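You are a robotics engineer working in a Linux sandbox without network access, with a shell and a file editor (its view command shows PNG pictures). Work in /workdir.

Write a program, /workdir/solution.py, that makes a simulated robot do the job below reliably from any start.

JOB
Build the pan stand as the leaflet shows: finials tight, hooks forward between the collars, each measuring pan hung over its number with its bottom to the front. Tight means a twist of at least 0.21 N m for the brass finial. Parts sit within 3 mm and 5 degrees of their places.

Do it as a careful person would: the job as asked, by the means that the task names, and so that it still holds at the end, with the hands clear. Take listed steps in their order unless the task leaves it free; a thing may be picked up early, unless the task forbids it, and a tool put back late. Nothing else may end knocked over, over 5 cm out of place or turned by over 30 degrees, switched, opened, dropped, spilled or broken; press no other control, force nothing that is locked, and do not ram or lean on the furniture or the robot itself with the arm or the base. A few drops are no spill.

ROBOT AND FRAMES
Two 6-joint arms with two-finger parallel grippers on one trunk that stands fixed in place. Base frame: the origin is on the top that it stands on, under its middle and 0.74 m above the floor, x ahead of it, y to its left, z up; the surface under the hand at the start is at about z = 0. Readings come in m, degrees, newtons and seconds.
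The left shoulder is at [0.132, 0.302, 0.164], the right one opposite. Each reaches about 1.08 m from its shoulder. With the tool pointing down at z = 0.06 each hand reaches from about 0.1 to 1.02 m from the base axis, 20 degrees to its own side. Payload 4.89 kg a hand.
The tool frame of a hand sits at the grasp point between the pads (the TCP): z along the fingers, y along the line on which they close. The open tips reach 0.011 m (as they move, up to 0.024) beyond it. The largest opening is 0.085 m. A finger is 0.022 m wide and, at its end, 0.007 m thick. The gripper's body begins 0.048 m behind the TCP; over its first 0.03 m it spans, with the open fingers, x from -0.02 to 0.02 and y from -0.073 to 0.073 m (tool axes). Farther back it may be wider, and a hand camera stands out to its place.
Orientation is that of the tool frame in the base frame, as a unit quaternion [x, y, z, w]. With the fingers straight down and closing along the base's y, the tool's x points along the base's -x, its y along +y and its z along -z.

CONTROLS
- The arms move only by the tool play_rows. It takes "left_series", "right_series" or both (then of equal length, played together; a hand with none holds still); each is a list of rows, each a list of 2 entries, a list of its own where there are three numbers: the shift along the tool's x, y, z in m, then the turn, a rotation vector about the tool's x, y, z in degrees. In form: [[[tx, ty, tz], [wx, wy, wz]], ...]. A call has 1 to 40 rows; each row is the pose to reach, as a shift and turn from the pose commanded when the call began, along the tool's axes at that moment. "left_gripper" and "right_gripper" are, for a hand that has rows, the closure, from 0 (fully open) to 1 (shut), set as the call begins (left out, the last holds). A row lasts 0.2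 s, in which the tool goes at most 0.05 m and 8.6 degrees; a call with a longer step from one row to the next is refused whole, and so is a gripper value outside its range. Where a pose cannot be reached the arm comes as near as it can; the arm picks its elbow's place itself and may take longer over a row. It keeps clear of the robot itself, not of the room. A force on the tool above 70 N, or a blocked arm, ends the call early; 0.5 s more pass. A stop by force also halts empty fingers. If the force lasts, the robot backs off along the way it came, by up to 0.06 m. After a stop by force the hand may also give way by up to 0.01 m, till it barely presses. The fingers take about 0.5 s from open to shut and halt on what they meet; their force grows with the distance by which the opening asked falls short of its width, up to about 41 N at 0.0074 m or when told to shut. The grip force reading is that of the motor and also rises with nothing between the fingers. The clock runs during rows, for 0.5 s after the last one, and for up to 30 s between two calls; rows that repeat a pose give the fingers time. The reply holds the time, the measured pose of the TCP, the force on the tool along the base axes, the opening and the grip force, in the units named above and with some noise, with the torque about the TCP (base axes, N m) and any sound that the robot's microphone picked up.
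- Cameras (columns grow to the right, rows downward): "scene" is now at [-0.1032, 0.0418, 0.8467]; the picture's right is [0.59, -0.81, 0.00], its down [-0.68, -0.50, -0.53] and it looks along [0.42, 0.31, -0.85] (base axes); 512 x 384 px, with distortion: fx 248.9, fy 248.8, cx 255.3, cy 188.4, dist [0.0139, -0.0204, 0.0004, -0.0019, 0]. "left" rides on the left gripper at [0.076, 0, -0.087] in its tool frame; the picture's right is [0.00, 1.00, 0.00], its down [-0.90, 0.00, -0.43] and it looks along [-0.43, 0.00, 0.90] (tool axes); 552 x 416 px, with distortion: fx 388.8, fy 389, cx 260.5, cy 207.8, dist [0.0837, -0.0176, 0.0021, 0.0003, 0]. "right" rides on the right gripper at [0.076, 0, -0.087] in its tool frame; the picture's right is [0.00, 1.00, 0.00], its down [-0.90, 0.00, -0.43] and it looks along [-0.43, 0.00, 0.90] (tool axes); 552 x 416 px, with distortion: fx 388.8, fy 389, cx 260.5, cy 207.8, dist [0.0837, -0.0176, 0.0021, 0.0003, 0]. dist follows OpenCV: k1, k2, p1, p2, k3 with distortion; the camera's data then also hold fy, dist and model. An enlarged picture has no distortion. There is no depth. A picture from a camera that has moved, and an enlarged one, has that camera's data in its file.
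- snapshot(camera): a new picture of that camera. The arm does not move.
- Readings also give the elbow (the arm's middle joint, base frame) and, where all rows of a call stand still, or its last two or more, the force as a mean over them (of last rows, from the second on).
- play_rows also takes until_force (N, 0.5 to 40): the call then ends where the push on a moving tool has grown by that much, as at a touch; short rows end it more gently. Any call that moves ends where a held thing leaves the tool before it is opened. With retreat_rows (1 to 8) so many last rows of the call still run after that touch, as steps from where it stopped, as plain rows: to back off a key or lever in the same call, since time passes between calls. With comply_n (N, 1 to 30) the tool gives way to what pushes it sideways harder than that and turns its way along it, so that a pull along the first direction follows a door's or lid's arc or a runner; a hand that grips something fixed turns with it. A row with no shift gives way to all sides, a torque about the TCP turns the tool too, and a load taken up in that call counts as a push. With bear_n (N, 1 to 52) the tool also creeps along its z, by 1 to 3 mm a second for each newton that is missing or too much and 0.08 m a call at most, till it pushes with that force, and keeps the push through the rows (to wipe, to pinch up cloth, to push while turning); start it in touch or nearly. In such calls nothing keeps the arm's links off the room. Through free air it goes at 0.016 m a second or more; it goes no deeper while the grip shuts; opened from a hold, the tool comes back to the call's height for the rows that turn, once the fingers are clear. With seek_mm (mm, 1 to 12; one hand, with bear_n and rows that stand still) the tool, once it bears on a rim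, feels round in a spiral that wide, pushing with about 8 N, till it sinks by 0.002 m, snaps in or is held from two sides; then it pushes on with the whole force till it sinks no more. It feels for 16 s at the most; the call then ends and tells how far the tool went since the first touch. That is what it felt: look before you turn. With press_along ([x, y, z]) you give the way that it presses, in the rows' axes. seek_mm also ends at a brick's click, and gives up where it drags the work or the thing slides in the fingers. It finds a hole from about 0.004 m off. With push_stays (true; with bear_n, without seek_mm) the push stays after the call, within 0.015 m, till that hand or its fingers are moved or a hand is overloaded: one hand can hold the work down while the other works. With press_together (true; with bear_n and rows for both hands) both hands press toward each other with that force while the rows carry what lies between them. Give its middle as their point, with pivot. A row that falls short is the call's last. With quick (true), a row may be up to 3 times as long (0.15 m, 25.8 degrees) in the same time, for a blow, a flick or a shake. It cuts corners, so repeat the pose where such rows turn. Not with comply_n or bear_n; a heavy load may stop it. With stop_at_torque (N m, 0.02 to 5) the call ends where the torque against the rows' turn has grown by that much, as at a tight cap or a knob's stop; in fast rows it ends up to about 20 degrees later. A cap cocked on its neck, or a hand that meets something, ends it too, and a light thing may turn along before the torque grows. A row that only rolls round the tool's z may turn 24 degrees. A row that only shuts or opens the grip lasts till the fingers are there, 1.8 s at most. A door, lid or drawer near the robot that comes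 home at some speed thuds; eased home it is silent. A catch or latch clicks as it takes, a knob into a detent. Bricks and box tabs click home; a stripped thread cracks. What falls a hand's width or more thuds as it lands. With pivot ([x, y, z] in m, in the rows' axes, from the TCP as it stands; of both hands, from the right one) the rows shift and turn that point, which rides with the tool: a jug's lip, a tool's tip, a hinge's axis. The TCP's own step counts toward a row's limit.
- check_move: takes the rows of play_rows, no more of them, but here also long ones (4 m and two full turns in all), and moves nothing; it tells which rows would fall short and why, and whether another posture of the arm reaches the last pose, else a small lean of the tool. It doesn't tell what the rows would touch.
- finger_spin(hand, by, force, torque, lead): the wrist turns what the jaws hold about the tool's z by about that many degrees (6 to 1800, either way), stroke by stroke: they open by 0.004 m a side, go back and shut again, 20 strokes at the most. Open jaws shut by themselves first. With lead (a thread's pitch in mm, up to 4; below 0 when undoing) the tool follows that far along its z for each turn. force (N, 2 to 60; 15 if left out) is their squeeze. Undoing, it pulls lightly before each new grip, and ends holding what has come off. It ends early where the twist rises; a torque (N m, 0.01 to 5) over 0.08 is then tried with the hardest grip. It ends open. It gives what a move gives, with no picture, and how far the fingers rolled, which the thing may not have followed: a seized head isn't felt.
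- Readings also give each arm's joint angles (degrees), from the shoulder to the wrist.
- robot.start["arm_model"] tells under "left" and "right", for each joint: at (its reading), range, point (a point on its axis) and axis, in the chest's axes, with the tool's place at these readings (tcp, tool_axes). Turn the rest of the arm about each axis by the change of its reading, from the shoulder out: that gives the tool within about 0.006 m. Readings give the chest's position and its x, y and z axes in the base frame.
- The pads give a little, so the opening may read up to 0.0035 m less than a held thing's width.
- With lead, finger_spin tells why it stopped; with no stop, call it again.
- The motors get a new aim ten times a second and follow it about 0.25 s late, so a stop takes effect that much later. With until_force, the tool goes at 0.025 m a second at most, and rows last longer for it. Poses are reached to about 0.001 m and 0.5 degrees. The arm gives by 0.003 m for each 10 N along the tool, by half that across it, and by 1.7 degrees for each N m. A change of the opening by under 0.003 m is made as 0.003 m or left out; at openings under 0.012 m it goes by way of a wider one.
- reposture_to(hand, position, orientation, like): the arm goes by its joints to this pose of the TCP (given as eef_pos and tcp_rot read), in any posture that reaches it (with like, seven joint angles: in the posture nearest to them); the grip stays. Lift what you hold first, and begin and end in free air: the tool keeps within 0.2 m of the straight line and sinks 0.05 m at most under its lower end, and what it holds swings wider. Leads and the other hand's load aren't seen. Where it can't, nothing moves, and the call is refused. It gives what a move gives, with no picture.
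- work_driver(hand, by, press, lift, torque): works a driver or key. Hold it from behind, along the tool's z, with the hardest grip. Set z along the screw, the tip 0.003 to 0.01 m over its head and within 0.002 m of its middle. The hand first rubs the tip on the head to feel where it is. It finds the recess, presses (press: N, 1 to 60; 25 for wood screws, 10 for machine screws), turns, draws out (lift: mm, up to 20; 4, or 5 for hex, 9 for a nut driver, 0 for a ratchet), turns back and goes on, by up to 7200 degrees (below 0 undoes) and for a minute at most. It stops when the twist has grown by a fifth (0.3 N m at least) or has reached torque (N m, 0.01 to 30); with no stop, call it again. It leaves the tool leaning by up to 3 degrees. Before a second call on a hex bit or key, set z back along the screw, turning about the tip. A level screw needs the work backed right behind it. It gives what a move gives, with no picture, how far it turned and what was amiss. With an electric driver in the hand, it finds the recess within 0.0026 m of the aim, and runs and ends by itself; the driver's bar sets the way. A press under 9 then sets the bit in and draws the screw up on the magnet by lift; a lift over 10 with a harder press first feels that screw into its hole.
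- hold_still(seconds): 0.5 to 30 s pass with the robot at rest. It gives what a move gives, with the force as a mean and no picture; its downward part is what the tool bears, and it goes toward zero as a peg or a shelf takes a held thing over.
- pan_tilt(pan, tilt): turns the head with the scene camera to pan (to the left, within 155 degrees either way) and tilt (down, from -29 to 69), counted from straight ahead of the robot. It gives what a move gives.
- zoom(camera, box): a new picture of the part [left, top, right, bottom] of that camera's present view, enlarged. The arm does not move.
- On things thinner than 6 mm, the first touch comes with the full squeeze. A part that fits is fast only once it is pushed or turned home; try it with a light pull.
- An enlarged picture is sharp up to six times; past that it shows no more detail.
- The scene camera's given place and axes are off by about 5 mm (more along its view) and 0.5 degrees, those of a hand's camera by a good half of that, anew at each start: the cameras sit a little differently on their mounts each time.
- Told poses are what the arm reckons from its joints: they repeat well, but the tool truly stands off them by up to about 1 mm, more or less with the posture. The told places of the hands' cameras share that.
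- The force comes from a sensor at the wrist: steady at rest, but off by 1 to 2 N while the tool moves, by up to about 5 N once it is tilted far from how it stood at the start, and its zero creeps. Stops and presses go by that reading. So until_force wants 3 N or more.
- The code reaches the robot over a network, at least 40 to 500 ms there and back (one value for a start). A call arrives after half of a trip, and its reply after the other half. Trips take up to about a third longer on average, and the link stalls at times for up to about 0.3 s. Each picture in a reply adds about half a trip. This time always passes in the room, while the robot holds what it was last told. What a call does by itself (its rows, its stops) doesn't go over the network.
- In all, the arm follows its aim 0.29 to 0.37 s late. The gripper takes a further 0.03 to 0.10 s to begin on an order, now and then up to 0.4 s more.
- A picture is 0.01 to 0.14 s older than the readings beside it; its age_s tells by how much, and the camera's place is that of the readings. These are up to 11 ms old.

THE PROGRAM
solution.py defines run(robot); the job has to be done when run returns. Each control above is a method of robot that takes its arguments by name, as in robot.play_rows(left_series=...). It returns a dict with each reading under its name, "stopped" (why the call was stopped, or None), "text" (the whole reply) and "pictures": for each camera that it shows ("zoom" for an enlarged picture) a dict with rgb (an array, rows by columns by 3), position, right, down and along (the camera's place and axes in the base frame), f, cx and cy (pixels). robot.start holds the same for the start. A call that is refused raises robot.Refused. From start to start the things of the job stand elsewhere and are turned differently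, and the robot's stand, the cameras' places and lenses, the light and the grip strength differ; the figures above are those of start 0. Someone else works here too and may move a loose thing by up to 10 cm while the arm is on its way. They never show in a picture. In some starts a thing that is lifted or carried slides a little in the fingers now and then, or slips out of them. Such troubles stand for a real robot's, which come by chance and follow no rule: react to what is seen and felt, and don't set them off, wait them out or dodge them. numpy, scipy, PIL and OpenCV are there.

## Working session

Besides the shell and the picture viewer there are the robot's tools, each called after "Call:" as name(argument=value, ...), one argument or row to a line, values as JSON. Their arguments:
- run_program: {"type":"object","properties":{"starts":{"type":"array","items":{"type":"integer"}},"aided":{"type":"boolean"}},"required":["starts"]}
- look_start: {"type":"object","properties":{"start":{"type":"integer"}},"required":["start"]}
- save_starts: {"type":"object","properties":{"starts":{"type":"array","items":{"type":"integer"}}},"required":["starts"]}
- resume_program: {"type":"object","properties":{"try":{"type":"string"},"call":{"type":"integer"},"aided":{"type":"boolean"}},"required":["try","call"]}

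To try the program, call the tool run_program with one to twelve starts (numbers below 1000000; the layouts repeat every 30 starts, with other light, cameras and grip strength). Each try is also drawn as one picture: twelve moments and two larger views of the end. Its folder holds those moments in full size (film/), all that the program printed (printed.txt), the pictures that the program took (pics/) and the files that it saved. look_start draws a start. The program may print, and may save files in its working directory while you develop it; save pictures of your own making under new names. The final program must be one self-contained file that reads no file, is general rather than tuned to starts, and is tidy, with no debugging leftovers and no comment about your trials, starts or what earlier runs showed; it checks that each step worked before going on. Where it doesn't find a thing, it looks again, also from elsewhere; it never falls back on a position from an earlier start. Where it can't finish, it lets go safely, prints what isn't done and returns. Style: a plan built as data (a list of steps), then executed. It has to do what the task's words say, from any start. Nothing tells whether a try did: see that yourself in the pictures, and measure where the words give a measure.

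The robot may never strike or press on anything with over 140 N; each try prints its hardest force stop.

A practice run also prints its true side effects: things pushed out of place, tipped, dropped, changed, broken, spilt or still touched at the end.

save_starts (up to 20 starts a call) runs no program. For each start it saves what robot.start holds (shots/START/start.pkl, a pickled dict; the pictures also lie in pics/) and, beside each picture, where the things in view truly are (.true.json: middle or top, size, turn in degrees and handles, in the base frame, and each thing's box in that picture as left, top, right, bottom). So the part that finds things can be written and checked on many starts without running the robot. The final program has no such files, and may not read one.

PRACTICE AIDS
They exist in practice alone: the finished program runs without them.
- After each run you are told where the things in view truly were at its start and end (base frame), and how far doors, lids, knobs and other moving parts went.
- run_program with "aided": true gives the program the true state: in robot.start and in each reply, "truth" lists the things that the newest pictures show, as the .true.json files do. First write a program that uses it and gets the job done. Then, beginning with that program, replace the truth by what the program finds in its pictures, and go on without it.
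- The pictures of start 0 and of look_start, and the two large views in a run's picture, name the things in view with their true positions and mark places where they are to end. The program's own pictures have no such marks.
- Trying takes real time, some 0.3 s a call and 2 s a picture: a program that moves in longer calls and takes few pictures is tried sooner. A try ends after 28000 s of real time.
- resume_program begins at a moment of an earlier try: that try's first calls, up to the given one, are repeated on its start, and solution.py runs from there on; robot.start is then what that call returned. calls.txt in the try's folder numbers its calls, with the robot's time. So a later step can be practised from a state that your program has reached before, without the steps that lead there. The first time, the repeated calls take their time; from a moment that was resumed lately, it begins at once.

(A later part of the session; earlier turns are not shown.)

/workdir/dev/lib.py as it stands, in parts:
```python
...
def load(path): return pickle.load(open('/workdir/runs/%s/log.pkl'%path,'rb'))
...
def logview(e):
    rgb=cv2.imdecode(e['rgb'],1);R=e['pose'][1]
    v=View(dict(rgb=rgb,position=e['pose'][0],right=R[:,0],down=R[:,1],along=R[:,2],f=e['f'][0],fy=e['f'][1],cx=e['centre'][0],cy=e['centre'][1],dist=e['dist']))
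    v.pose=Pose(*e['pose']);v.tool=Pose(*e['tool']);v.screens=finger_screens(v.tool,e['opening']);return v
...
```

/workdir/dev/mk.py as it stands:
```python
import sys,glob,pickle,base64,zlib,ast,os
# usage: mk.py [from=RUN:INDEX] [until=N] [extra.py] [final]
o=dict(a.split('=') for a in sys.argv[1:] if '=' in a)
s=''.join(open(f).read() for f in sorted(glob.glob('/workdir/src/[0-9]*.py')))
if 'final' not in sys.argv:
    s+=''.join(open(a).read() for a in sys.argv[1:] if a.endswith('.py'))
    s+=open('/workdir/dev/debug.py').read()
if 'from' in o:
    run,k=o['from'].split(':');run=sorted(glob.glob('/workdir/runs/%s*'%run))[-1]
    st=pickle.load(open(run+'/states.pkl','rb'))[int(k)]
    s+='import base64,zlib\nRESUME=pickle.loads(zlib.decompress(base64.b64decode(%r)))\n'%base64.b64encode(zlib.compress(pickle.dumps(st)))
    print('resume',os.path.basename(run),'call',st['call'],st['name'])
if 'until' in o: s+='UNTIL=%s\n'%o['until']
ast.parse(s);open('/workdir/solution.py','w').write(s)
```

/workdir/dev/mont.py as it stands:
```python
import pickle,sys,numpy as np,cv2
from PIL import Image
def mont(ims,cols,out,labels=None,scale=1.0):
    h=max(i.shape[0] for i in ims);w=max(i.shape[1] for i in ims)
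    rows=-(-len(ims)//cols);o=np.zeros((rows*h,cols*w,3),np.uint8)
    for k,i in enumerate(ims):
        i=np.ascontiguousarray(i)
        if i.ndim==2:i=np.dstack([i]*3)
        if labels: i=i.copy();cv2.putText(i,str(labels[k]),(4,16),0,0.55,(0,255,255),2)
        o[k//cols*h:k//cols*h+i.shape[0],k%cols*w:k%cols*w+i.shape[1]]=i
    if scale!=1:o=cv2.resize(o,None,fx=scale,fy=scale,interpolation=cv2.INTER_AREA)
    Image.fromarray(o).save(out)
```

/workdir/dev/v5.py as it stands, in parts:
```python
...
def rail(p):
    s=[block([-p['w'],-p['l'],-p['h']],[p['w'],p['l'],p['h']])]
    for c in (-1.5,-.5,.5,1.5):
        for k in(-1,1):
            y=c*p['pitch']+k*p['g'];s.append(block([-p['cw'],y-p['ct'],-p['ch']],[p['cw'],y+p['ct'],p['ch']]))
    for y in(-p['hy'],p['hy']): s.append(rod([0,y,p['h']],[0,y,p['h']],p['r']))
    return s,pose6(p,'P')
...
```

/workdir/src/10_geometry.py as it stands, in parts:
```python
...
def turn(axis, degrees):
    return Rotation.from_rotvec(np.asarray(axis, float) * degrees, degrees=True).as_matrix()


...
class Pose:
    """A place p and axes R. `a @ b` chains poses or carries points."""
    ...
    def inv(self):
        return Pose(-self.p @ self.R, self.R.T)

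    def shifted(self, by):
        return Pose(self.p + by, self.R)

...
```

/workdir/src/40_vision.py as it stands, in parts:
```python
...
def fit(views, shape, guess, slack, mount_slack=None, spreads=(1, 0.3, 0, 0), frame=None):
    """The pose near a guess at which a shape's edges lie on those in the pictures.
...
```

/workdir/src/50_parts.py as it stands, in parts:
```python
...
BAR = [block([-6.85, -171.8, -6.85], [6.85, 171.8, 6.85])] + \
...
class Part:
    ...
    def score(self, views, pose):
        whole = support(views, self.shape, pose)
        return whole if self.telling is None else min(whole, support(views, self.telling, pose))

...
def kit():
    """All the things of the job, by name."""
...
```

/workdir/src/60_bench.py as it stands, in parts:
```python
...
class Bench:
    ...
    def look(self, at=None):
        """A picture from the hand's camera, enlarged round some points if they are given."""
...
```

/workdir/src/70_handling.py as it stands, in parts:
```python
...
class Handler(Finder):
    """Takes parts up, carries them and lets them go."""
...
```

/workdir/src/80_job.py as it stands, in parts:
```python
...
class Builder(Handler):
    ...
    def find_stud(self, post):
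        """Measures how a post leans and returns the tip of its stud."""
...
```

```bash
cd /workdir; cat src/60_bench.py; grep -n "def logview" -A14 dev/lib.py; grep -n "def load\|def rundir\|def unplain\|def restore" -A3 dev/lib.py | head -40
```

```text
# ---------------------------------------------------------------- knowing where things are

def camera_over(point, distance, lean=0.0, side=0.0, roll=0.0):
    """The tool pose whose camera looks at a point from above, leaning toward a side (degrees from +x)."""
    camera = Pose(point + distance * Z, turn(Z, roll) @ np.array([Y, X, -Z]).T)
    return camera.turned(turn(Z, side) @ Y, lean, point) @ CAMERA.inv()


class Bench:
    """The hand, its camera, and all that is known about the things on the table."""

    def __init__(self, robot):
        self.robot, self.parts = robot, kit()
        self.foot, self.rail = self.parts['foot'], self.parts['rail']
        self.hooks = [part for part in self.parts.values() if part.shape is HOOK]
        self.fixtures = [block([-900, -2000, -900], [900, 2000, 0]), block([-160, -40, 0], [0, 40, 900]),
                         block([-900, 0, 720], [100, 2000, 800])]
        self.wall = self.held = self.grip = None
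        self.overviews, self.before, self.blocked, self.idle = [], [], [], []
        self.hand = Hand(robot, 'left', Pose([0.6, 0.15, 0.55], down(-25, -55)), self.obstacles)
        self.other = Hand(robot, 'right', Pose([0.48, -0.45, 0.33], down(0)), self.obstacles)
        self.lens = View(robot.start['pictures']['left'])
        self.mount = self.hand.pose.inv() @ self.lens.pose

    def obstacles(self, but=()):
        placed = [part for part in self.parts.values() if part.pose is not None and part not in (self.held, *but)]
        return self.fixtures + self.idle + [solid for part in placed for solid in part.solids()]

    def finger_room(self, tool, opening, but=()):
        """The gap round the fingers at a pose."""
        obstacles, fingers = self.obstacles(but), finger_balls(opening)
        near = list(itertools.compress(obstacles, distances(obstacles, tool.p) < 0.14))
        return leeway(near + obstacles[:1], tool @ fingers[:, :3], fingers[:, 3])

    def room(self, tool, opening, but=()):
        """The room round the arm at a pose. The fingers may come closer than the rest."""
        q = self.hand.kin.solve(tool)
        if q is None or any(np.dot(tool.gap(other), [1, 0.0003]) < near for other, near in self.blocked):
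            return -1.0
        return float(min(self.hand.kin.clearance(q, self.obstacles(but))[0], 0.008 + 2.5 * self.finger_room(tool, opening, but)))

    def look(self, at=None):
        """A picture from the hand's camera, enlarged round some points if they are given."""
        tool = self.hand.pose
        if at is None:
            picture = self.robot.snapshot(camera='left')['pictures']['left']
        else:
            pixels = self.lens.project(at, tool @ self.mount)
            low, high = pixels.min(0), pixels.max(0)
            half = self.lens.size / 2 * np.clip(((high - low + 24) / self.lens.size).max(), 0.25, 0.98)
            middle = np.clip((low + high) / 2, half, self.lens.size - half)
            picture = self.robot.zoom(camera='left', box=np.r_[middle - half, middle + half].round().tolist())['pictures']['zoom']
        view = View(picture, tool @ self.mount, finger_screens(tool, self.hand.opening))
        view.tool = tool
        return view

    def look_from(self, tools, at=None):
        """A picture from the first of some tool poses that the arm can get to, with the fingers free to move, or None."""
        for tool in tools:
            if self.room(tool, self.hand.opening) > ROOM \
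                    and all(self.finger_room(tool, opening) > 0.005 for opening in (0, 0.03, 0.06, FULL_OPENING)) \
                    and self.hand.route(tool):
                self.hand.go(tool, within=0.03)
                return self.look(at)
        return None

    def look_at(self, point, distance, roll=0.0):
        """A picture of a place, from as nearly above as the arm can get, or None."""
        leans = [(0, 0)] + list(itertools.product((15, 28, 42), (0, -45, -90, 45, 90, 180)))
        return self.look_from(camera_over(np.array(point, float), share * distance, *lean, roll + more)
                              for more in (0, 60, -60) for lean in leans for share in (1, 0.82))

    def refit(self, part, views, slack=None, pivot=(0, 0, 0)):
        """Brings a part's pose up to date if the pictures show it about there. A pan's wall mirrors what
        it stands on and may show no edges."""
        pose = fit(views, part.shape, part.pose, slack or part.slack, frame=Pose(part.pose @ pivot))
        if part.score(views, pose) < part.enough * (0.68 if part.rivals else 1) or self.outdone(part, views, pose):
            return False
        part.pose = pose
        return True

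    def floor(self, points):
        """The height of the foot, the board or the table under points."""
        slabs = [part.solids()[0] for part in self.parts.values() if not part.lies and part.pose is not None]
        under = distances(slabs, points * [1, 1, 0] + 0.006 * Z) < 0
        return (under.T * [slab.pose.p[2] + slab.half[2] for slab in slabs]).T.max(0)

    def outdone(self, part, views, pose):
        """Whether the same kind of part in another size fits a place better."""
        for other in part.rivals:
            guess = pose.shifted((other.levels[0] - part.levels[0]) * max(pose.R[2, 2], 0) * Z)
            if other.score(views, fit(views, other.shape, guess, part.slack, spreads=(0.4, 0, 0))) > part.score(views, pose):
                return True
        return False

    def spot(self, part, views, centre, reach):
        """Searches pictures for a part within reach of a place."""
        twins = [other.pose.p for other in self.parts.values()
                 if other.shape is part.shape and other is not part and other.pose is not None]
        size = part.size + np.hypot(*part.middle[:2])
        scanners = [Scanner(views, Pose([*centre[:2], z]), reach, size, part.cell) for z in part.levels]
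        guesses = [guess for scanner in scanners for _, guess in scanner.scan(part.shape, part.yaws, 4)]
        poses = [fit(views, part.shape, guess, part.slack, spreads=(0.4, 0, 0)) for guess in guesses]
        poses = [part.unshifted(views, pose) for pose in poses if all(np.linalg.norm(pose.p - twin) > 0.012 for twin in twins)
                 and (len(part.levels) == 1 or part is self.rail or abs(pose.p[2] - min(part.levels) - self.floor(pose.p)) < 0.008)]
        scores = np.array([part.score(views, pose) for pose in poses])
        for k in np.argsort(-scores):
            if scores[k] >= part.enough and not self.outdone(part, views, poses[k]):
                part.pose = poses[k]
                return True
        return False

    def search(self, part, centre=None, reach=0.15):
        """Looks for a part round a place (its last one if none is given), from one side after another."""
        centre = np.array([*(part.pose.p if centre is None else centre)[:2], part.levels[0] + part.top])
        distance = 0.42 - centre[2] if part.cell > 0.001 else 0.2
        for offset in ((0.04, 0, 0), (0.12, 0, 0), (0.02, 0.11, 0), (0.02, -0.11, 0), (-0.06, 0, 0)):
            view = self.look_at(centre + np.array(offset) * distance / 0.4, distance)
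            if view and self.spot(part, [view], centre, reach):
                return view
        raise Trouble('the %s is not to be seen' % part.name)

    def park_right_arm(self):
        if self.other.line(self.other.home, 0.16):
            raise Trouble('the right arm is still in the way')
        self.idle = self.other.solids()

    def change_hands(self):
        """Parks the hand at work and lets the other one take over."""
        self.hand.go(self.hand.home, opening=FULL_OPENING)
        self.hand, self.other, self.idle = self.other, self.hand, self.hand.solids()

    def find_wall(self):
        """The wall behind the robot meets the table in a dark line."""
        xs, ys = np.arange(-0.42, -0.16, 0.002), np.arange(-0.55, -0.1, 0.005)
        grid = np.stack([*np.meshgrid(xs, ys, indexing='ij'), np.zeros((len(xs), len(ys)))], -1)
        for pan in (-110, -125, -95):
            self.robot.pan_tilt(pan=pan, tilt=69)
            view = View(self.robot.snapshot(camera='scene')['pictures']['scene'])
            shade = np.median(view.sample(view.rgb, view.project(grid)).mean(2), axis=1)
            dip = 1 - shade[7:-7] / np.minimum(shade[:-14], shade[14:])
            if dip.max() > 0.1:
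                self.wall = xs[7 + dip.argmax()] + 0.004
                self.fixtures.append(block([-900, -2000, 0], [self.wall * 1000, 2000, 2000]))
                self.robot.pan_tilt(pan=32, tilt=52)
                return
        raise Trouble('the wall behind the arm is not to be seen')

    def survey(self):
        """Finds the boards and the foot, and on the boards the parts."""
        parts, x = self.parts, self.wall + 0.63
        views = [view for view in (self.look_at([x, y, 0], 0.42) for y in (0.4, 0.14)) if view]
        self.find(parts['hook board'], views, [x, 0.12], 0.2)
        board = parts['hook board']
        for k, y in enumerate((0.05, -0.05), 1):
            parts['post %d' % k].rest(board, Pose([-0.1, y, 0.012]))
        for k, y in enumerate((-0.072, -0.024, 0.024, 0.072), 1):
            parts['hook %d' % k].rest(board, Pose([0, y, 0.075]))
        for k, y in enumerate((-0.05, 0.05), 1):
            self.find(parts['finial %d' % k], views, board.pose @ [0.095, y, 0], 0.05)
        views += [view for view in (self.look_at(p, 0.42) for p in ([x + 0.1, 0.5, 0], [x, 0.8, 0])) if view]
        self.find(self.foot, views, [x - 0.08, 0.47], (0.16, 0.22))
        self.find(self.rail, views, [x + 0.08, 0.5], (0.15, 0.22))
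        self.find(parts['rail board'], views, [x + 0.08, self.foot.pose.p[1]], (0.1, 0.12))
        self.find(parts['pan board'], views, [x, 0.82], 0.2)
        board = parts['pan board'].pose
        edge = [board.p[0] - 0.205, 0.54, 0]
        self.fixtures += [block([-120, 0, 0], [0, 1000, 300]).placed(Pose(edge, turn(Y, -25))),
                          block([-600, 0, 0], [-125, 1000, 272]).placed(Pose(edge))]
        for name in PANS:
            self.spot(parts[name], views, board.p, (0.22, 0.18))
        self.overviews = views

    def find(self, part, views, centre, reach):
        if not self.spot(part, views, centre, reach):
            self.search(part, centre, np.add(reach, 0.08))

    def calibrate(self):
        """Learns how the camera really sits on the hand, from pictures of a socket with the hand rolled."""
        for y in (-0.16, 0.16, -0.16):
            place = self.foot.pose @ [0.05, 0.62 * y, 0]
            place[0] = max(place[0], self.wall + 0.6)
            stances = [(0.25, -10), (0.25, 110), (0.15, 140), (0.15, 30), (0.15, -80), (0.25, -130)]
            views = [self.look_from(Pose(place + (z + up) * Z + out * X, down(yaw)) for up in (0, 0.05) for out in (0, 0.05))
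                     for z, yaw in stances]
            views = [view for view in views if view]
            if len(views) < 4:
                continue
            every, pose = views + self.overviews, self.foot.pose
            pose = fit(every, FOOT, pose.levelled(), [5, 5, 0, 0, 0, 1], [3, 3, 6, 0.4, 0.4, 0.4], (1, 0.5, 0.2))
            pose = fit(every, FOOT_MARKS, pose, [3, 3, 0, 0, 0, 1], [3, 3, 3, 0.4, 0.4, 0.4], (0.1, 0, 0))
            if min(support([view], FOOT_MARKS, pose) for view in views) > 0.4:
                self.mount, self.foot.pose = views[0].tool.inv() @ views[0].pose, pose
                for name, part in self.parts.items():
                    if 'board' in name:
                        part.pose = part.pose.levelled()
                        self.refit(part, self.overviews, self.foot.slack)
                    elif part.base is None and part.pose is not None and part is not self.foot:
                        self.refit(part, self.overviews)
                return
            self.overviews = [self.search(self.foot)]
        raise Trouble('the pictures of the foot do not agree')
83:def logview(e):
84-    rgb=cv2.imdecode(e['rgb'],1);R=e['pose'][1]
85-    v=View(dict(rgb=rgb,position=e['pose'][0],right=R[:,0],down=R[:,1],along=R[:,2],f=e['f'][0],fy=e['f'][1],cx=e['centre'][0],cy=e['centre'][1],dist=e['dist']))
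86-    v.pose=Pose(*e['pose']);v.tool=Pose(*e['tool']);v.screens=finger_screens(v.tool,e['opening']);return v
87-def rundir(s):
88-    return s if '_' in str(s) else sorted(os.path.basename(d) for d in glob.glob('/workdir/runs/*_start%s'%s))[-1]
89-PARKED={'right_eef_pos':[0.48,-0.45,0.33],'right_tcp_rot':[0,1,0,0],'right_joint angles':[-22.6,-12.6,0,103.6,91,90,-22.6],'right_opening':0.0853,'right_wrist_force':[0,0,0],'right_torque':[0,0,0]}
90-class Fake:
91-    Refused=RuntimeError
92-def restore(run,index):
93-    """A Builder with the knowledge that a run had at a step."""
94-    run=sorted(glob.glob('/workdir/runs/%s*'%run))[-1];S=pickle.load(open(run+'/states.pkl','rb'))[index]
95-    r=Fake();r.start={'left_torque':[0,0,0],**PARKED,**S['start'],**S['reply'],'pictures':{'left':S['lens']}};b=Builder(r)
96-    for k,v in S['poses'].items(): setattr(b,k,Pose(*v))
97-    for k,v in S['other'].items(): setattr(b,k,v)
71:def load(path): return pickle.load(open('/workdir/runs/%s/log.pkl'%path,'rb'))
72-def truths(L,name):
73-    best=[]
74-    for r in L:
--
82:def unplain(L): return [Solid(k,Pose(p,R),h,d) for k,p,R,h,d in L]
83-def logview(e):
84-    rgb=cv2.imdecode(e['rgb'],1);R=e['pose'][1]
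85-    v=View(dict(rgb=rgb,position=e['pose'][0],right=R[:,0],down=R[:,1],along=R[:,2],f=e['f'][0],fy=e['f'][1],cx=e['centre'][0],cy=e['centre'][1],dist=e['dist']))
--
87:def rundir(s):
88-    return s if '_' in str(s) else sorted(os.path.basename(d) for d in glob.glob('/workdir/runs/*_start%s'%s))[-1]
89-PARKED={'right_eef_pos':[0.48,-0.45,0.33],'right_tcp_rot':[0,1,0,0],'right_joint angles':[-22.6,-12.6,0,103.6,91,90,-22.6],'right_opening':0.0853,'right_wrist_force':[0,0,0],'right_torque':[0,0,0]}
90-class Fake:
--
92:def restore(run,index):
93-    """A Builder with the knowledge that a run had at a step."""
94-    run=sorted(glob.glob('/workdir/runs/%s*'%run))[-1];S=pickle.load(open(run+'/states.pkl','rb'))[index]
95-    r=Fake();r.start={'left_torque':[0,0,0],**PARKED,**S['start'],**S['reply'],'pictures':{'left':S['lens']}};b=Builder(r)
```

```bash
cd /workdir/dev; cat > r1.py <<'E'
from lib import *
for run in sys.argv[1:]:
    L=load(run)
    idx=[n for n,e in enumerate(L) if e['step']=='rail' and e['held']=='rail' and e['fits']]
    for n in idx:
        e=L[n];v=logview(e);v.twin=logview(L[n-1])
        held=v.tool@Pose(*e['grip']);rail=kit()['rail'];out=''
        for slack in ((3,0.4,1.5,0.3,1.5,0.3),(3,0.4,1.5,0.3,0,0.3)):
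            z=v.tool.R[:,2]
            starts=[held.shifted(s*z) for s in (0,0.004,0.009)]
            poses=[fit([v],BAR,s,slack,frame=v.tool@Pose(0.018*Z,turn(Y,-36))) for s in starts]
            sc=[rail.score([v],p) for p in poses];k=int(np.argmax(np.array(sc)+[0.1,0,0]))
            out+=' | %.2f %s'%(sc[k],held.inv()@poses[k])
        print(run,n,out.replace('  ',' '))
E
python3 r1.py 034_start95 035_start107 035_start113 035_start118 036_start137 037_start148 038_start155 039_start155 040_start167 040_start173 041_start178 041_start174 041_start175 041_start193 040_start168 037_start138 035_start114 037_start142 040_start162 034_start105
```

```text
034_start95 89  | 0.58 [-1.4 -0.3 -0.1] mm [ 2.2  0.03 -0.04] deg | 0.51 [-0.5 0. -0.3] mm [-0.  0.02 -0.13] deg
035_start107 46  | 0.74 [-2. -0.9 -0.1] mm [ 1.89 0.06 -0.02] deg | 0.66 [-1.4 -0.6 -0.2] mm [-0.  0.09 -0.06] deg
035_start113 50  | 0.56 [-1.1 0.6 -0.7] mm [0.27 0.13 0.12] deg | 0.56 [-1.7 0.7 -0.7] mm [0.  0.12 0.1 ] deg
035_start118 43  | 0.55 [-1.9 -1.7 -0.5] mm [ 0.12 0.1 -0.21] deg | 0.54 [-1.8 -1.7 -0.5] mm [-0.  0.1 -0.22] deg
036_start137 50  | 0.55 [-2.9 0.9 0.1] mm [0.39 0.12 0.04] deg | 0.56 [-3.1 0.9 0.1] mm [-0.  0.06 -0.02] deg
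037_start148 65  | 0.64 [-1.7 -1.8 0. ] mm [ 0.46 0.1 -0.15] deg | 0.58 [-1.3 -1.8 0. ] mm [-0.  0.1 -0.15] deg
038_start155 76  | 0.62 [-0.7 -0.7 -0.1] mm [2.17 0.07 0.11] deg | 0.59 [-0.5 -0.5 -0.2] mm [0.  0.06 0.07] deg
039_start155 105  | 0.60 [-1.5 0.1 -0.4] mm [ 1.08 0.04 -0.21] deg | 0.59 [-1.5 0.1 -0.4] mm [-0.  0.05 -0.27] deg
039_start155 107  | 0.62 [-0.1 -0.3 -0.2] mm [0.93 0.07 0.28] deg | 0.62 [ 0.1 -0.1 -0.2] mm [0.  0.08 0.24] deg
040_start167 61  | 0.72 [-0.2 -0.3 -0.3] mm [ 1.04 0.1 -0.06] deg | 0.73 [-0.2 -0.5 -0.4] mm [-0.  0.1 -0.08] deg
040_start173 71  | 0.64 [-0.4 0.3 -0.3] mm [-1.54 0.08 -0.02] deg | 0.62 [-0.1 0.1 -0.6] mm [-0.  0.1 -0.12] deg
041_start178 92  | 0.71 [-0.9 -0.7 -0. ] mm [2.08 0.03 0.03] deg | 0.59 [-0.3 -0.4 -0.1] mm [-0.  0.03 -0.1 ] deg
041_start174 62  | 0.72 [-0.1 -0.4 -1. ] mm [ 0.12 -0.02 -1.54] deg | 0.66 [-0.1 -0.2 -1.2] mm [ 0.1 -0.02 -0. ] deg
041_start175 61  | 0.74 [ 0.2 -0.3 -0.1] mm [-0.25 0.01 -1.62] deg | 0.60 [ 0.2 -0.2 -1.4] mm [-0.21 0.06 -0. ] deg
041_start193 74  | 0.76 [-0.3 1.2 -0.4] mm [-0.01 -0.01 1.41] deg | 0.63 [-0.2 0.9 -0.5] mm [ 0.04 -0.02 -0. ] deg
040_start168 74  | 0.70 [-0.2 2.2 0.3] mm [ 0.01 -0.05 1.69] deg | 0.62 [-0.2 2.  0.3] mm [ 0.11 -0.03 -0. ] deg
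037_start138 56  | 0.73 [-0.3 -0.2 -3.6] mm [-0.09 -0.05 0.92] deg | 0.73 [-0.3 -0.2 -3.8] mm [-0.07 -0.04 0. ] deg
035_start114 44  | 0.69 [ 0.1 -0.5 -4. ] mm [-0.12 0.  -1.29] deg | 0.67 [ 0.1 -0.4 -3.9] mm [-0.08 -0.01 0. ] deg
037_start142 52  | 0.68 [ 0.1 0.5 -0.1] mm [-0.14 -0.05 1.3 ] deg | 0.69 [ 0.1 0.2 -0.1] mm [-0.09 -0.03 0. ] deg
040_start162 74  | 0.72 [-0.  0.7 -1.3] mm [ 0.04 -0.03 1.49] deg | 0.66 [-0.  0.4 -1.2] mm [ 0.15 -0.03 -0. ] deg
034_start105 43  | 0.75 [-0.4 -0.1 -3. ] mm [-0.06 -0.03 1.05] deg | 0.72 [-0.4 -0.3 -3.2] mm [-0.07 -0.02 0. ] deg
```

```bash
cd /workdir; python3 - <<'E'
import json,glob,pickle
f=sorted(glob.glob('shots/*/pics/*left*.true.json')+glob.glob('shots/*/*left*.true.json'))[0]
d=json.load(open(f));d=d if isinstance(d,list) else d.get('things',d)
print(f,[t for t in d if 'rail' in t['name']][:2])
S=pickle.load(open('runs/041_start178/states.pkl','rb'));print({k:(v['name'],v['call']) for k,v in S.items() if k>11})
E
sed -n 165,250p runs/041_start178/calls.txt | cut -c1-110 | sed -n '55,90p'; cat src/30_motion.py
```

```text
shots/0/pics/000_left.true.json [{'name': 'collared brass rail', 'centre': [0.488, 0.47, 0.027], 'size': [0.344, 0.018, 0.018], 'yaw': -92.0, 'tilt': 0, 'foot_top_z': [0.018, 0.036], 'box': [17, 141, 419, 175]}, {'name': 'rail board', 'centre': [0.474, 0.425, 0.009], 'size': [0.376, 0.066, 0.018], 'yaw': 86.0, 'tilt': 0, 'foot_top_z': [0.0, 0.018], 'box': [-34, 82, 384, 184]}]
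{12: ('looking round', 133), 13: ('rail', 147), 100: ('slip', 170), 14: ('looking round', 318), 15: ('finial 1', 335), 16: ('finial 2', 363), 17: ('looking round', 391), 18: ('hook 1', 404), 19: ('hook 2', 427), 20: ('hook 3', 450), 21: ('hook 4', 473), 22: ('finding the pans', 497), 23: ('looking round', 497), 24: ('25 ml pan', 511), 25: ('40 ml pan', 540), 26: ('60 ml pan', 566), 101: ('slip', 583), 102: ('slip', 793), 27: ('80 ml pan', 846), 28: ('end', 922)}
219 475.0 s play_rows
220 476.7 s play_rows
221 478.9 s play_rows
222 480.2 s play_rows
223 482.6 s play_rows
224 484.4 s play_rows
225 487.2 s play_rows
226 492.6 s play_rows
227 492.8 s snapshot
228 493.2 s zoom
229 493.7 s zoom
230 496.4 s play_rows
231 496.7 s snapshot
232 497.2 s zoom
233 497.6 s zoom
234 504.3 s play_rows
235 504.6 s snapshot
236 506.5 s play_rows
237 506.8 s snapshot
238 508.4 s play_rows
239 511.0 s play_rows
240 512.7 s play_rows
241 515.8 s play_rows
242 517.5 s play_rows
243 524.4 s play_rows
244 524.7 s snapshot
245 527.0 s play_rows
246 527.3 s snapshot
247 529.7 s play_rows
248 531.6 s play_rows
249 533.1 s play_rows
250 534.5 s play_rows

# ---------------------------------------------------------------- moving an arm

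FULL_OPENING = 0.0853
ROOM = 0.012
GIVE = np.array([0.00015, 0.00015, 0.0003])


def finger_tip(opening):
    """How far the finger tips reach beyond the TCP at an opening."""
    return float(np.interp(opening, [0, 0.02, 0.04, 0.06, 0.075, FULL_OPENING],
                           [0.024, 0.0237, 0.022, 0.0186, 0.0147, 0.011]))


@functools.lru_cache(256)
def finger_balls(opening):
    y, tip, rods = opening / 2, finger_tip(opening), []
    for s in (-1, 1):
        rods += [balls([x, s * (y + 0.0036), tip - 0.004], [x, s * (y + 0.0036), tip - 0.024], 0.004) for x in (-0.0075, 0, 0.0075)]
        rods += [balls([x, s * (y + 0.007), tip - 0.028], [x, s * (y + 0.007), tip - 0.038], 0.007) for x in (-0.005, 0.005)]
        for x in (-0.006, 0.006):
            joint = [x, s * (y + 0.0246), tip - 0.051]
            rods += [balls([x, s * (y + 0.009), tip - 0.04], joint, 0.008), balls(joint, [x, s * 0.058, -0.068], 0.008),
                     balls([2 * x, s * (y + 0.0066), tip - 0.0455], [2 * x, s * (y / 2 + 0.01), -0.055], 0.008)]
    return np.vstack(rods)


def eased(count):
    """Shares of a way, slow at both ends."""
    return (1 - np.cos(np.pi * np.arange(1, count + 1) / count)) / 2


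def along(leg, shares):
    """Joint angles at shares of a leg, which is given by its two ends and its bow."""
    a, b, bow = leg
    return a + np.outer(shares, b - a) + np.outer(4 * shares * (1 - shares), bow)


class Hand:
    """One hand: readings, straight moves, and planned moves that keep off the obstacles."""

    def __init__(self, robot, name, home, obstacles):
        self.robot, self.name, self.home, self.obstacles = robot, name, home, obstacles
        self.kin = Kinematics(robot.start, name)
        self.load = None
        self.read(robot.start)
        self.aim = self.pose

    def read(self, reply):
        own = {key.split('_', 1)[1]: np.array(value) for key, value in reply.items() if key.startswith(self.name + '_')}
        self.pose = Pose(own['eef_pos'], Rotation.from_quat(own['tcp_rot']).as_matrix())
        self.q, self.opening = own['joint angles'][JOINTS], float(own['opening'])
        self.force, self.torque = own['wrist_force'], own['torque']
        return reply

    def solids(self):
        """Some balls round the arm as it stands."""
        at, radius, _ = self.kin.bulk(self.q, [0, 0, -0.02, 0.07])
        return [ball(1000 * centre, 1000 * size + 4) for centre, size in zip(at[0], radius) if size > 0.025]

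    def play(self, poses, opening=None, **options):
        """Plays poses as rows. Returns why it stopped early, or None."""
        if opening is not None:
            options[self.name + '_gripper'] = float(np.clip(1 - opening / FULL_OPENING, 0, 1))
        for k in range(0, len(poses), 40):
            way = [self.aim] + poses[k:k + 40]
            steps = [self.aim.inv() @ pose for pose in way[1:]]
            rows = [[s.p.tolist(), Rotation.from_matrix(s.R).as_rotvec(degrees=True).tolist()] for s in steps]
            reply = self.read(self.robot.play_rows(**{self.name + '_series': rows}, **options))
            self.aim = way[-1]
            if 'bear_n' in options:
                self.aim = self.pose @ Pose(-GIVE * (self.force @ self.pose.R))
            elif 'out of reach' in reply['text']:
                self.aim = self.pose
            elif reply['stopped']:
                passed = [a.toward(b, s) for a, b in zip(way, way[1:]) for s in np.linspace(0, 1, 9)]
                self.aim = min(passed, key=lambda pose: np.dot(pose.gap(self.pose), [1, 0.001]))
                if self.aim.gap(self.pose)[0] > 0.003:
                    self.aim = self.pose
            if self.load is not None and (self.opening < 0.002 or 'left the tool' in reply['text']):
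                self.load = None
                raise Slipped('what was held has slipped out of the fingers')
            if reply['stopped']:
                return reply['stopped']
        return None

    def line(self, goal, speed=0.1, **options):
        """Moves straight to a pose."""
        far, degrees = self.aim.gap(goal)
        count = int(np.ceil(np.pi / 2 * max(far / (0.2 * speed), degrees / 7, 0.6)))
        return self.play([self.aim.toward(goal, s) for s in eased(count)] + [goal], **options)

    def grip(self, opening):
        """Drives the fingers toward an opening and returns the opening that they reach."""
        self.play([self.aim] * 3, opening=opening)
        return self.opening

    def route(self, goal, opening=None, start=None, load=None):
        """The legs of a way to a pose (from here or a start), or None if no way with room is found.
        A load is kept low and away from the table's edge, on straight legs if that can be done."""
        begin, end = self.q if start is None else self.kin.solve(start), self.kin.solve(goal)
        if begin is None or end is None:
            return None
        bulk = [rows for rows in (finger_balls(self.opening if opening is None else opening), self.load, load) if rows is not None]
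        start, obstacles, laden, bulk = start or self.pose, self.obstacles(), len(bulk) > 1, np.vstack(bulk)
        # Swinging inward, the shoulder may pass closer than swinging out, so that it cannot get shut in.
        grace = 0.004 * (end[0] > begin[0])
        first, last = self.kin.clearance([begin, end], obstacles, bulk, grace)
        if last < 0.002:
            return None

        places, front = {}, max(start.p[0], goal.p[0])
        fronts = (0, front, front + 0.025, front + 0.06, 0.55) if laden else (0, 0.42, 0.48, 0.55)

        def variants(pose, q):
            out = {tuple(q): pose.p}
            for z, x in itertools.product((pose.p[2], pose.p[2] + 0.025 * laden, pose.p[2] + 0.06, 0.22, 0.3, 0.34), fronts):
                place = np.array([max(x, pose.p[0]), pose.p[1], z])
                if pose.p[2] <= z <= 0.34 and all(np.abs(place - other).max() > 0.01 for other in out.values()):
                    other = self.kin.solve(Pose(place, pose.R))
                    if other is not None:
                        out[tuple(other)] = place
            places.update(out)
            return out

        def cost(way):
            if not laden:
                return np.linalg.norm(np.diff(way, axis=0)[:, :5], axis=1).sum()
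            stops = np.array([places[q] for q in way])
            return np.linalg.norm(np.diff(stops, axis=0), axis=1) @ (1 + 5 * (stops[1:, 2] + stops[:-1, 2])) + 5 * stops[:, 0].max()

        @functools.lru_cache(None)
        def leg(a, b, straight):
            a, b = np.array(a), np.array(b)
            bow = self.kin.bow(a, b) * straight
            count = int(((np.abs(b - a) + 3 * np.abs(bow)) * [1, 1, 1, 0.6, 0.6, 0.5]).max() / 1.5) + 2
            q, need = along((a, b, bow), np.linspace(0, 1, count)), np.full(count, ROOM)
            for edge, room in ((begin, first), (end, last)):
                need = np.minimum(need, room - 0.001 + 0.0006 * np.abs(q - edge).max(1))
            samples = (slice(count // 8, None, count // 4 + 1), slice(None))
            return all(np.all(self.kin.clearance(q[some], obstacles, bulk, grace) >= need[some]) for some in samples) and (a, b, bow)

        ways = [(tuple(begin), a, b, tuple(end)) for a, b in itertools.product(variants(start, begin), variants(goal, end))]
        for straight, way in itertools.product((True, False) if laden else [False], sorted(ways, key=cost)):
            if all(leg(way[k], way[k + 1], straight) for k in (0, 2, 1)):
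                return [leg(a, b, straight) for a, b in zip(way, way[1:]) if a != b] or [leg(way[0], way[3], False)]
        return None

    def go(self, goal, speed=0.2, opening=None, within=0.004):
        """Moves to a pose by a way that keeps off all that is known."""
        legs = self.route(goal, opening)
        if legs is None:
            raise Trouble('no free way to %s' % goal)
        poses = []
        for leg in legs:
            stops = self.kin.poses(along(leg, np.linspace(0, 1, 13)))
            far, degrees = 12 * np.max([u.gap(v) for u, v in zip(stops, stops[1:])], axis=0)
            poses += self.kin.poses(along(leg, eased(int(np.ceil(np.pi / 2 * max(far / (0.2 * speed), degrees / 7.5, 1))))))
        stopped = self.play(poses[:-1] + [goal, goal], opening)
        if stopped:
            raise Trouble(stopped)
        for _ in range(3):
            far, degrees = self.pose.gap(goal)
            if far < 0.0012 and degrees < 0.55:
                return
            self.aim = self.pose
            self.line(goal, 0.05)
        if self.pose.gap(goal)[0] > within:
            raise Trouble('the arm fell short of %s' % goal)
```

```bash
cd /workdir/dev; cat > railx.py <<'E'

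# dev only: pictures of the rail in the hand
_hold0=Handler.hold
def hold(b,part,grip):
    first=b.held is None;_hold0(b,part,grip)
    if first and part is b.rail: b.look()
Handler.hold=hold
_bring0=Handler.bring
def bring(b,pose):
    if b.held is b.rail: b.look()
    _bring0(b,pose)
Handler.bring=bring
_conf0=Builder.confirm
def confirm(b,part,*a,**k):
    _conf0(b,part,*a,**k)
    if part is b.rail:
        for p in ('post 1','post 2'): b.find_stud(b.parts[p])
Builder.confirm=confirm
E
python3 mk.py railx.py until=14
```

```text
(no output)
```

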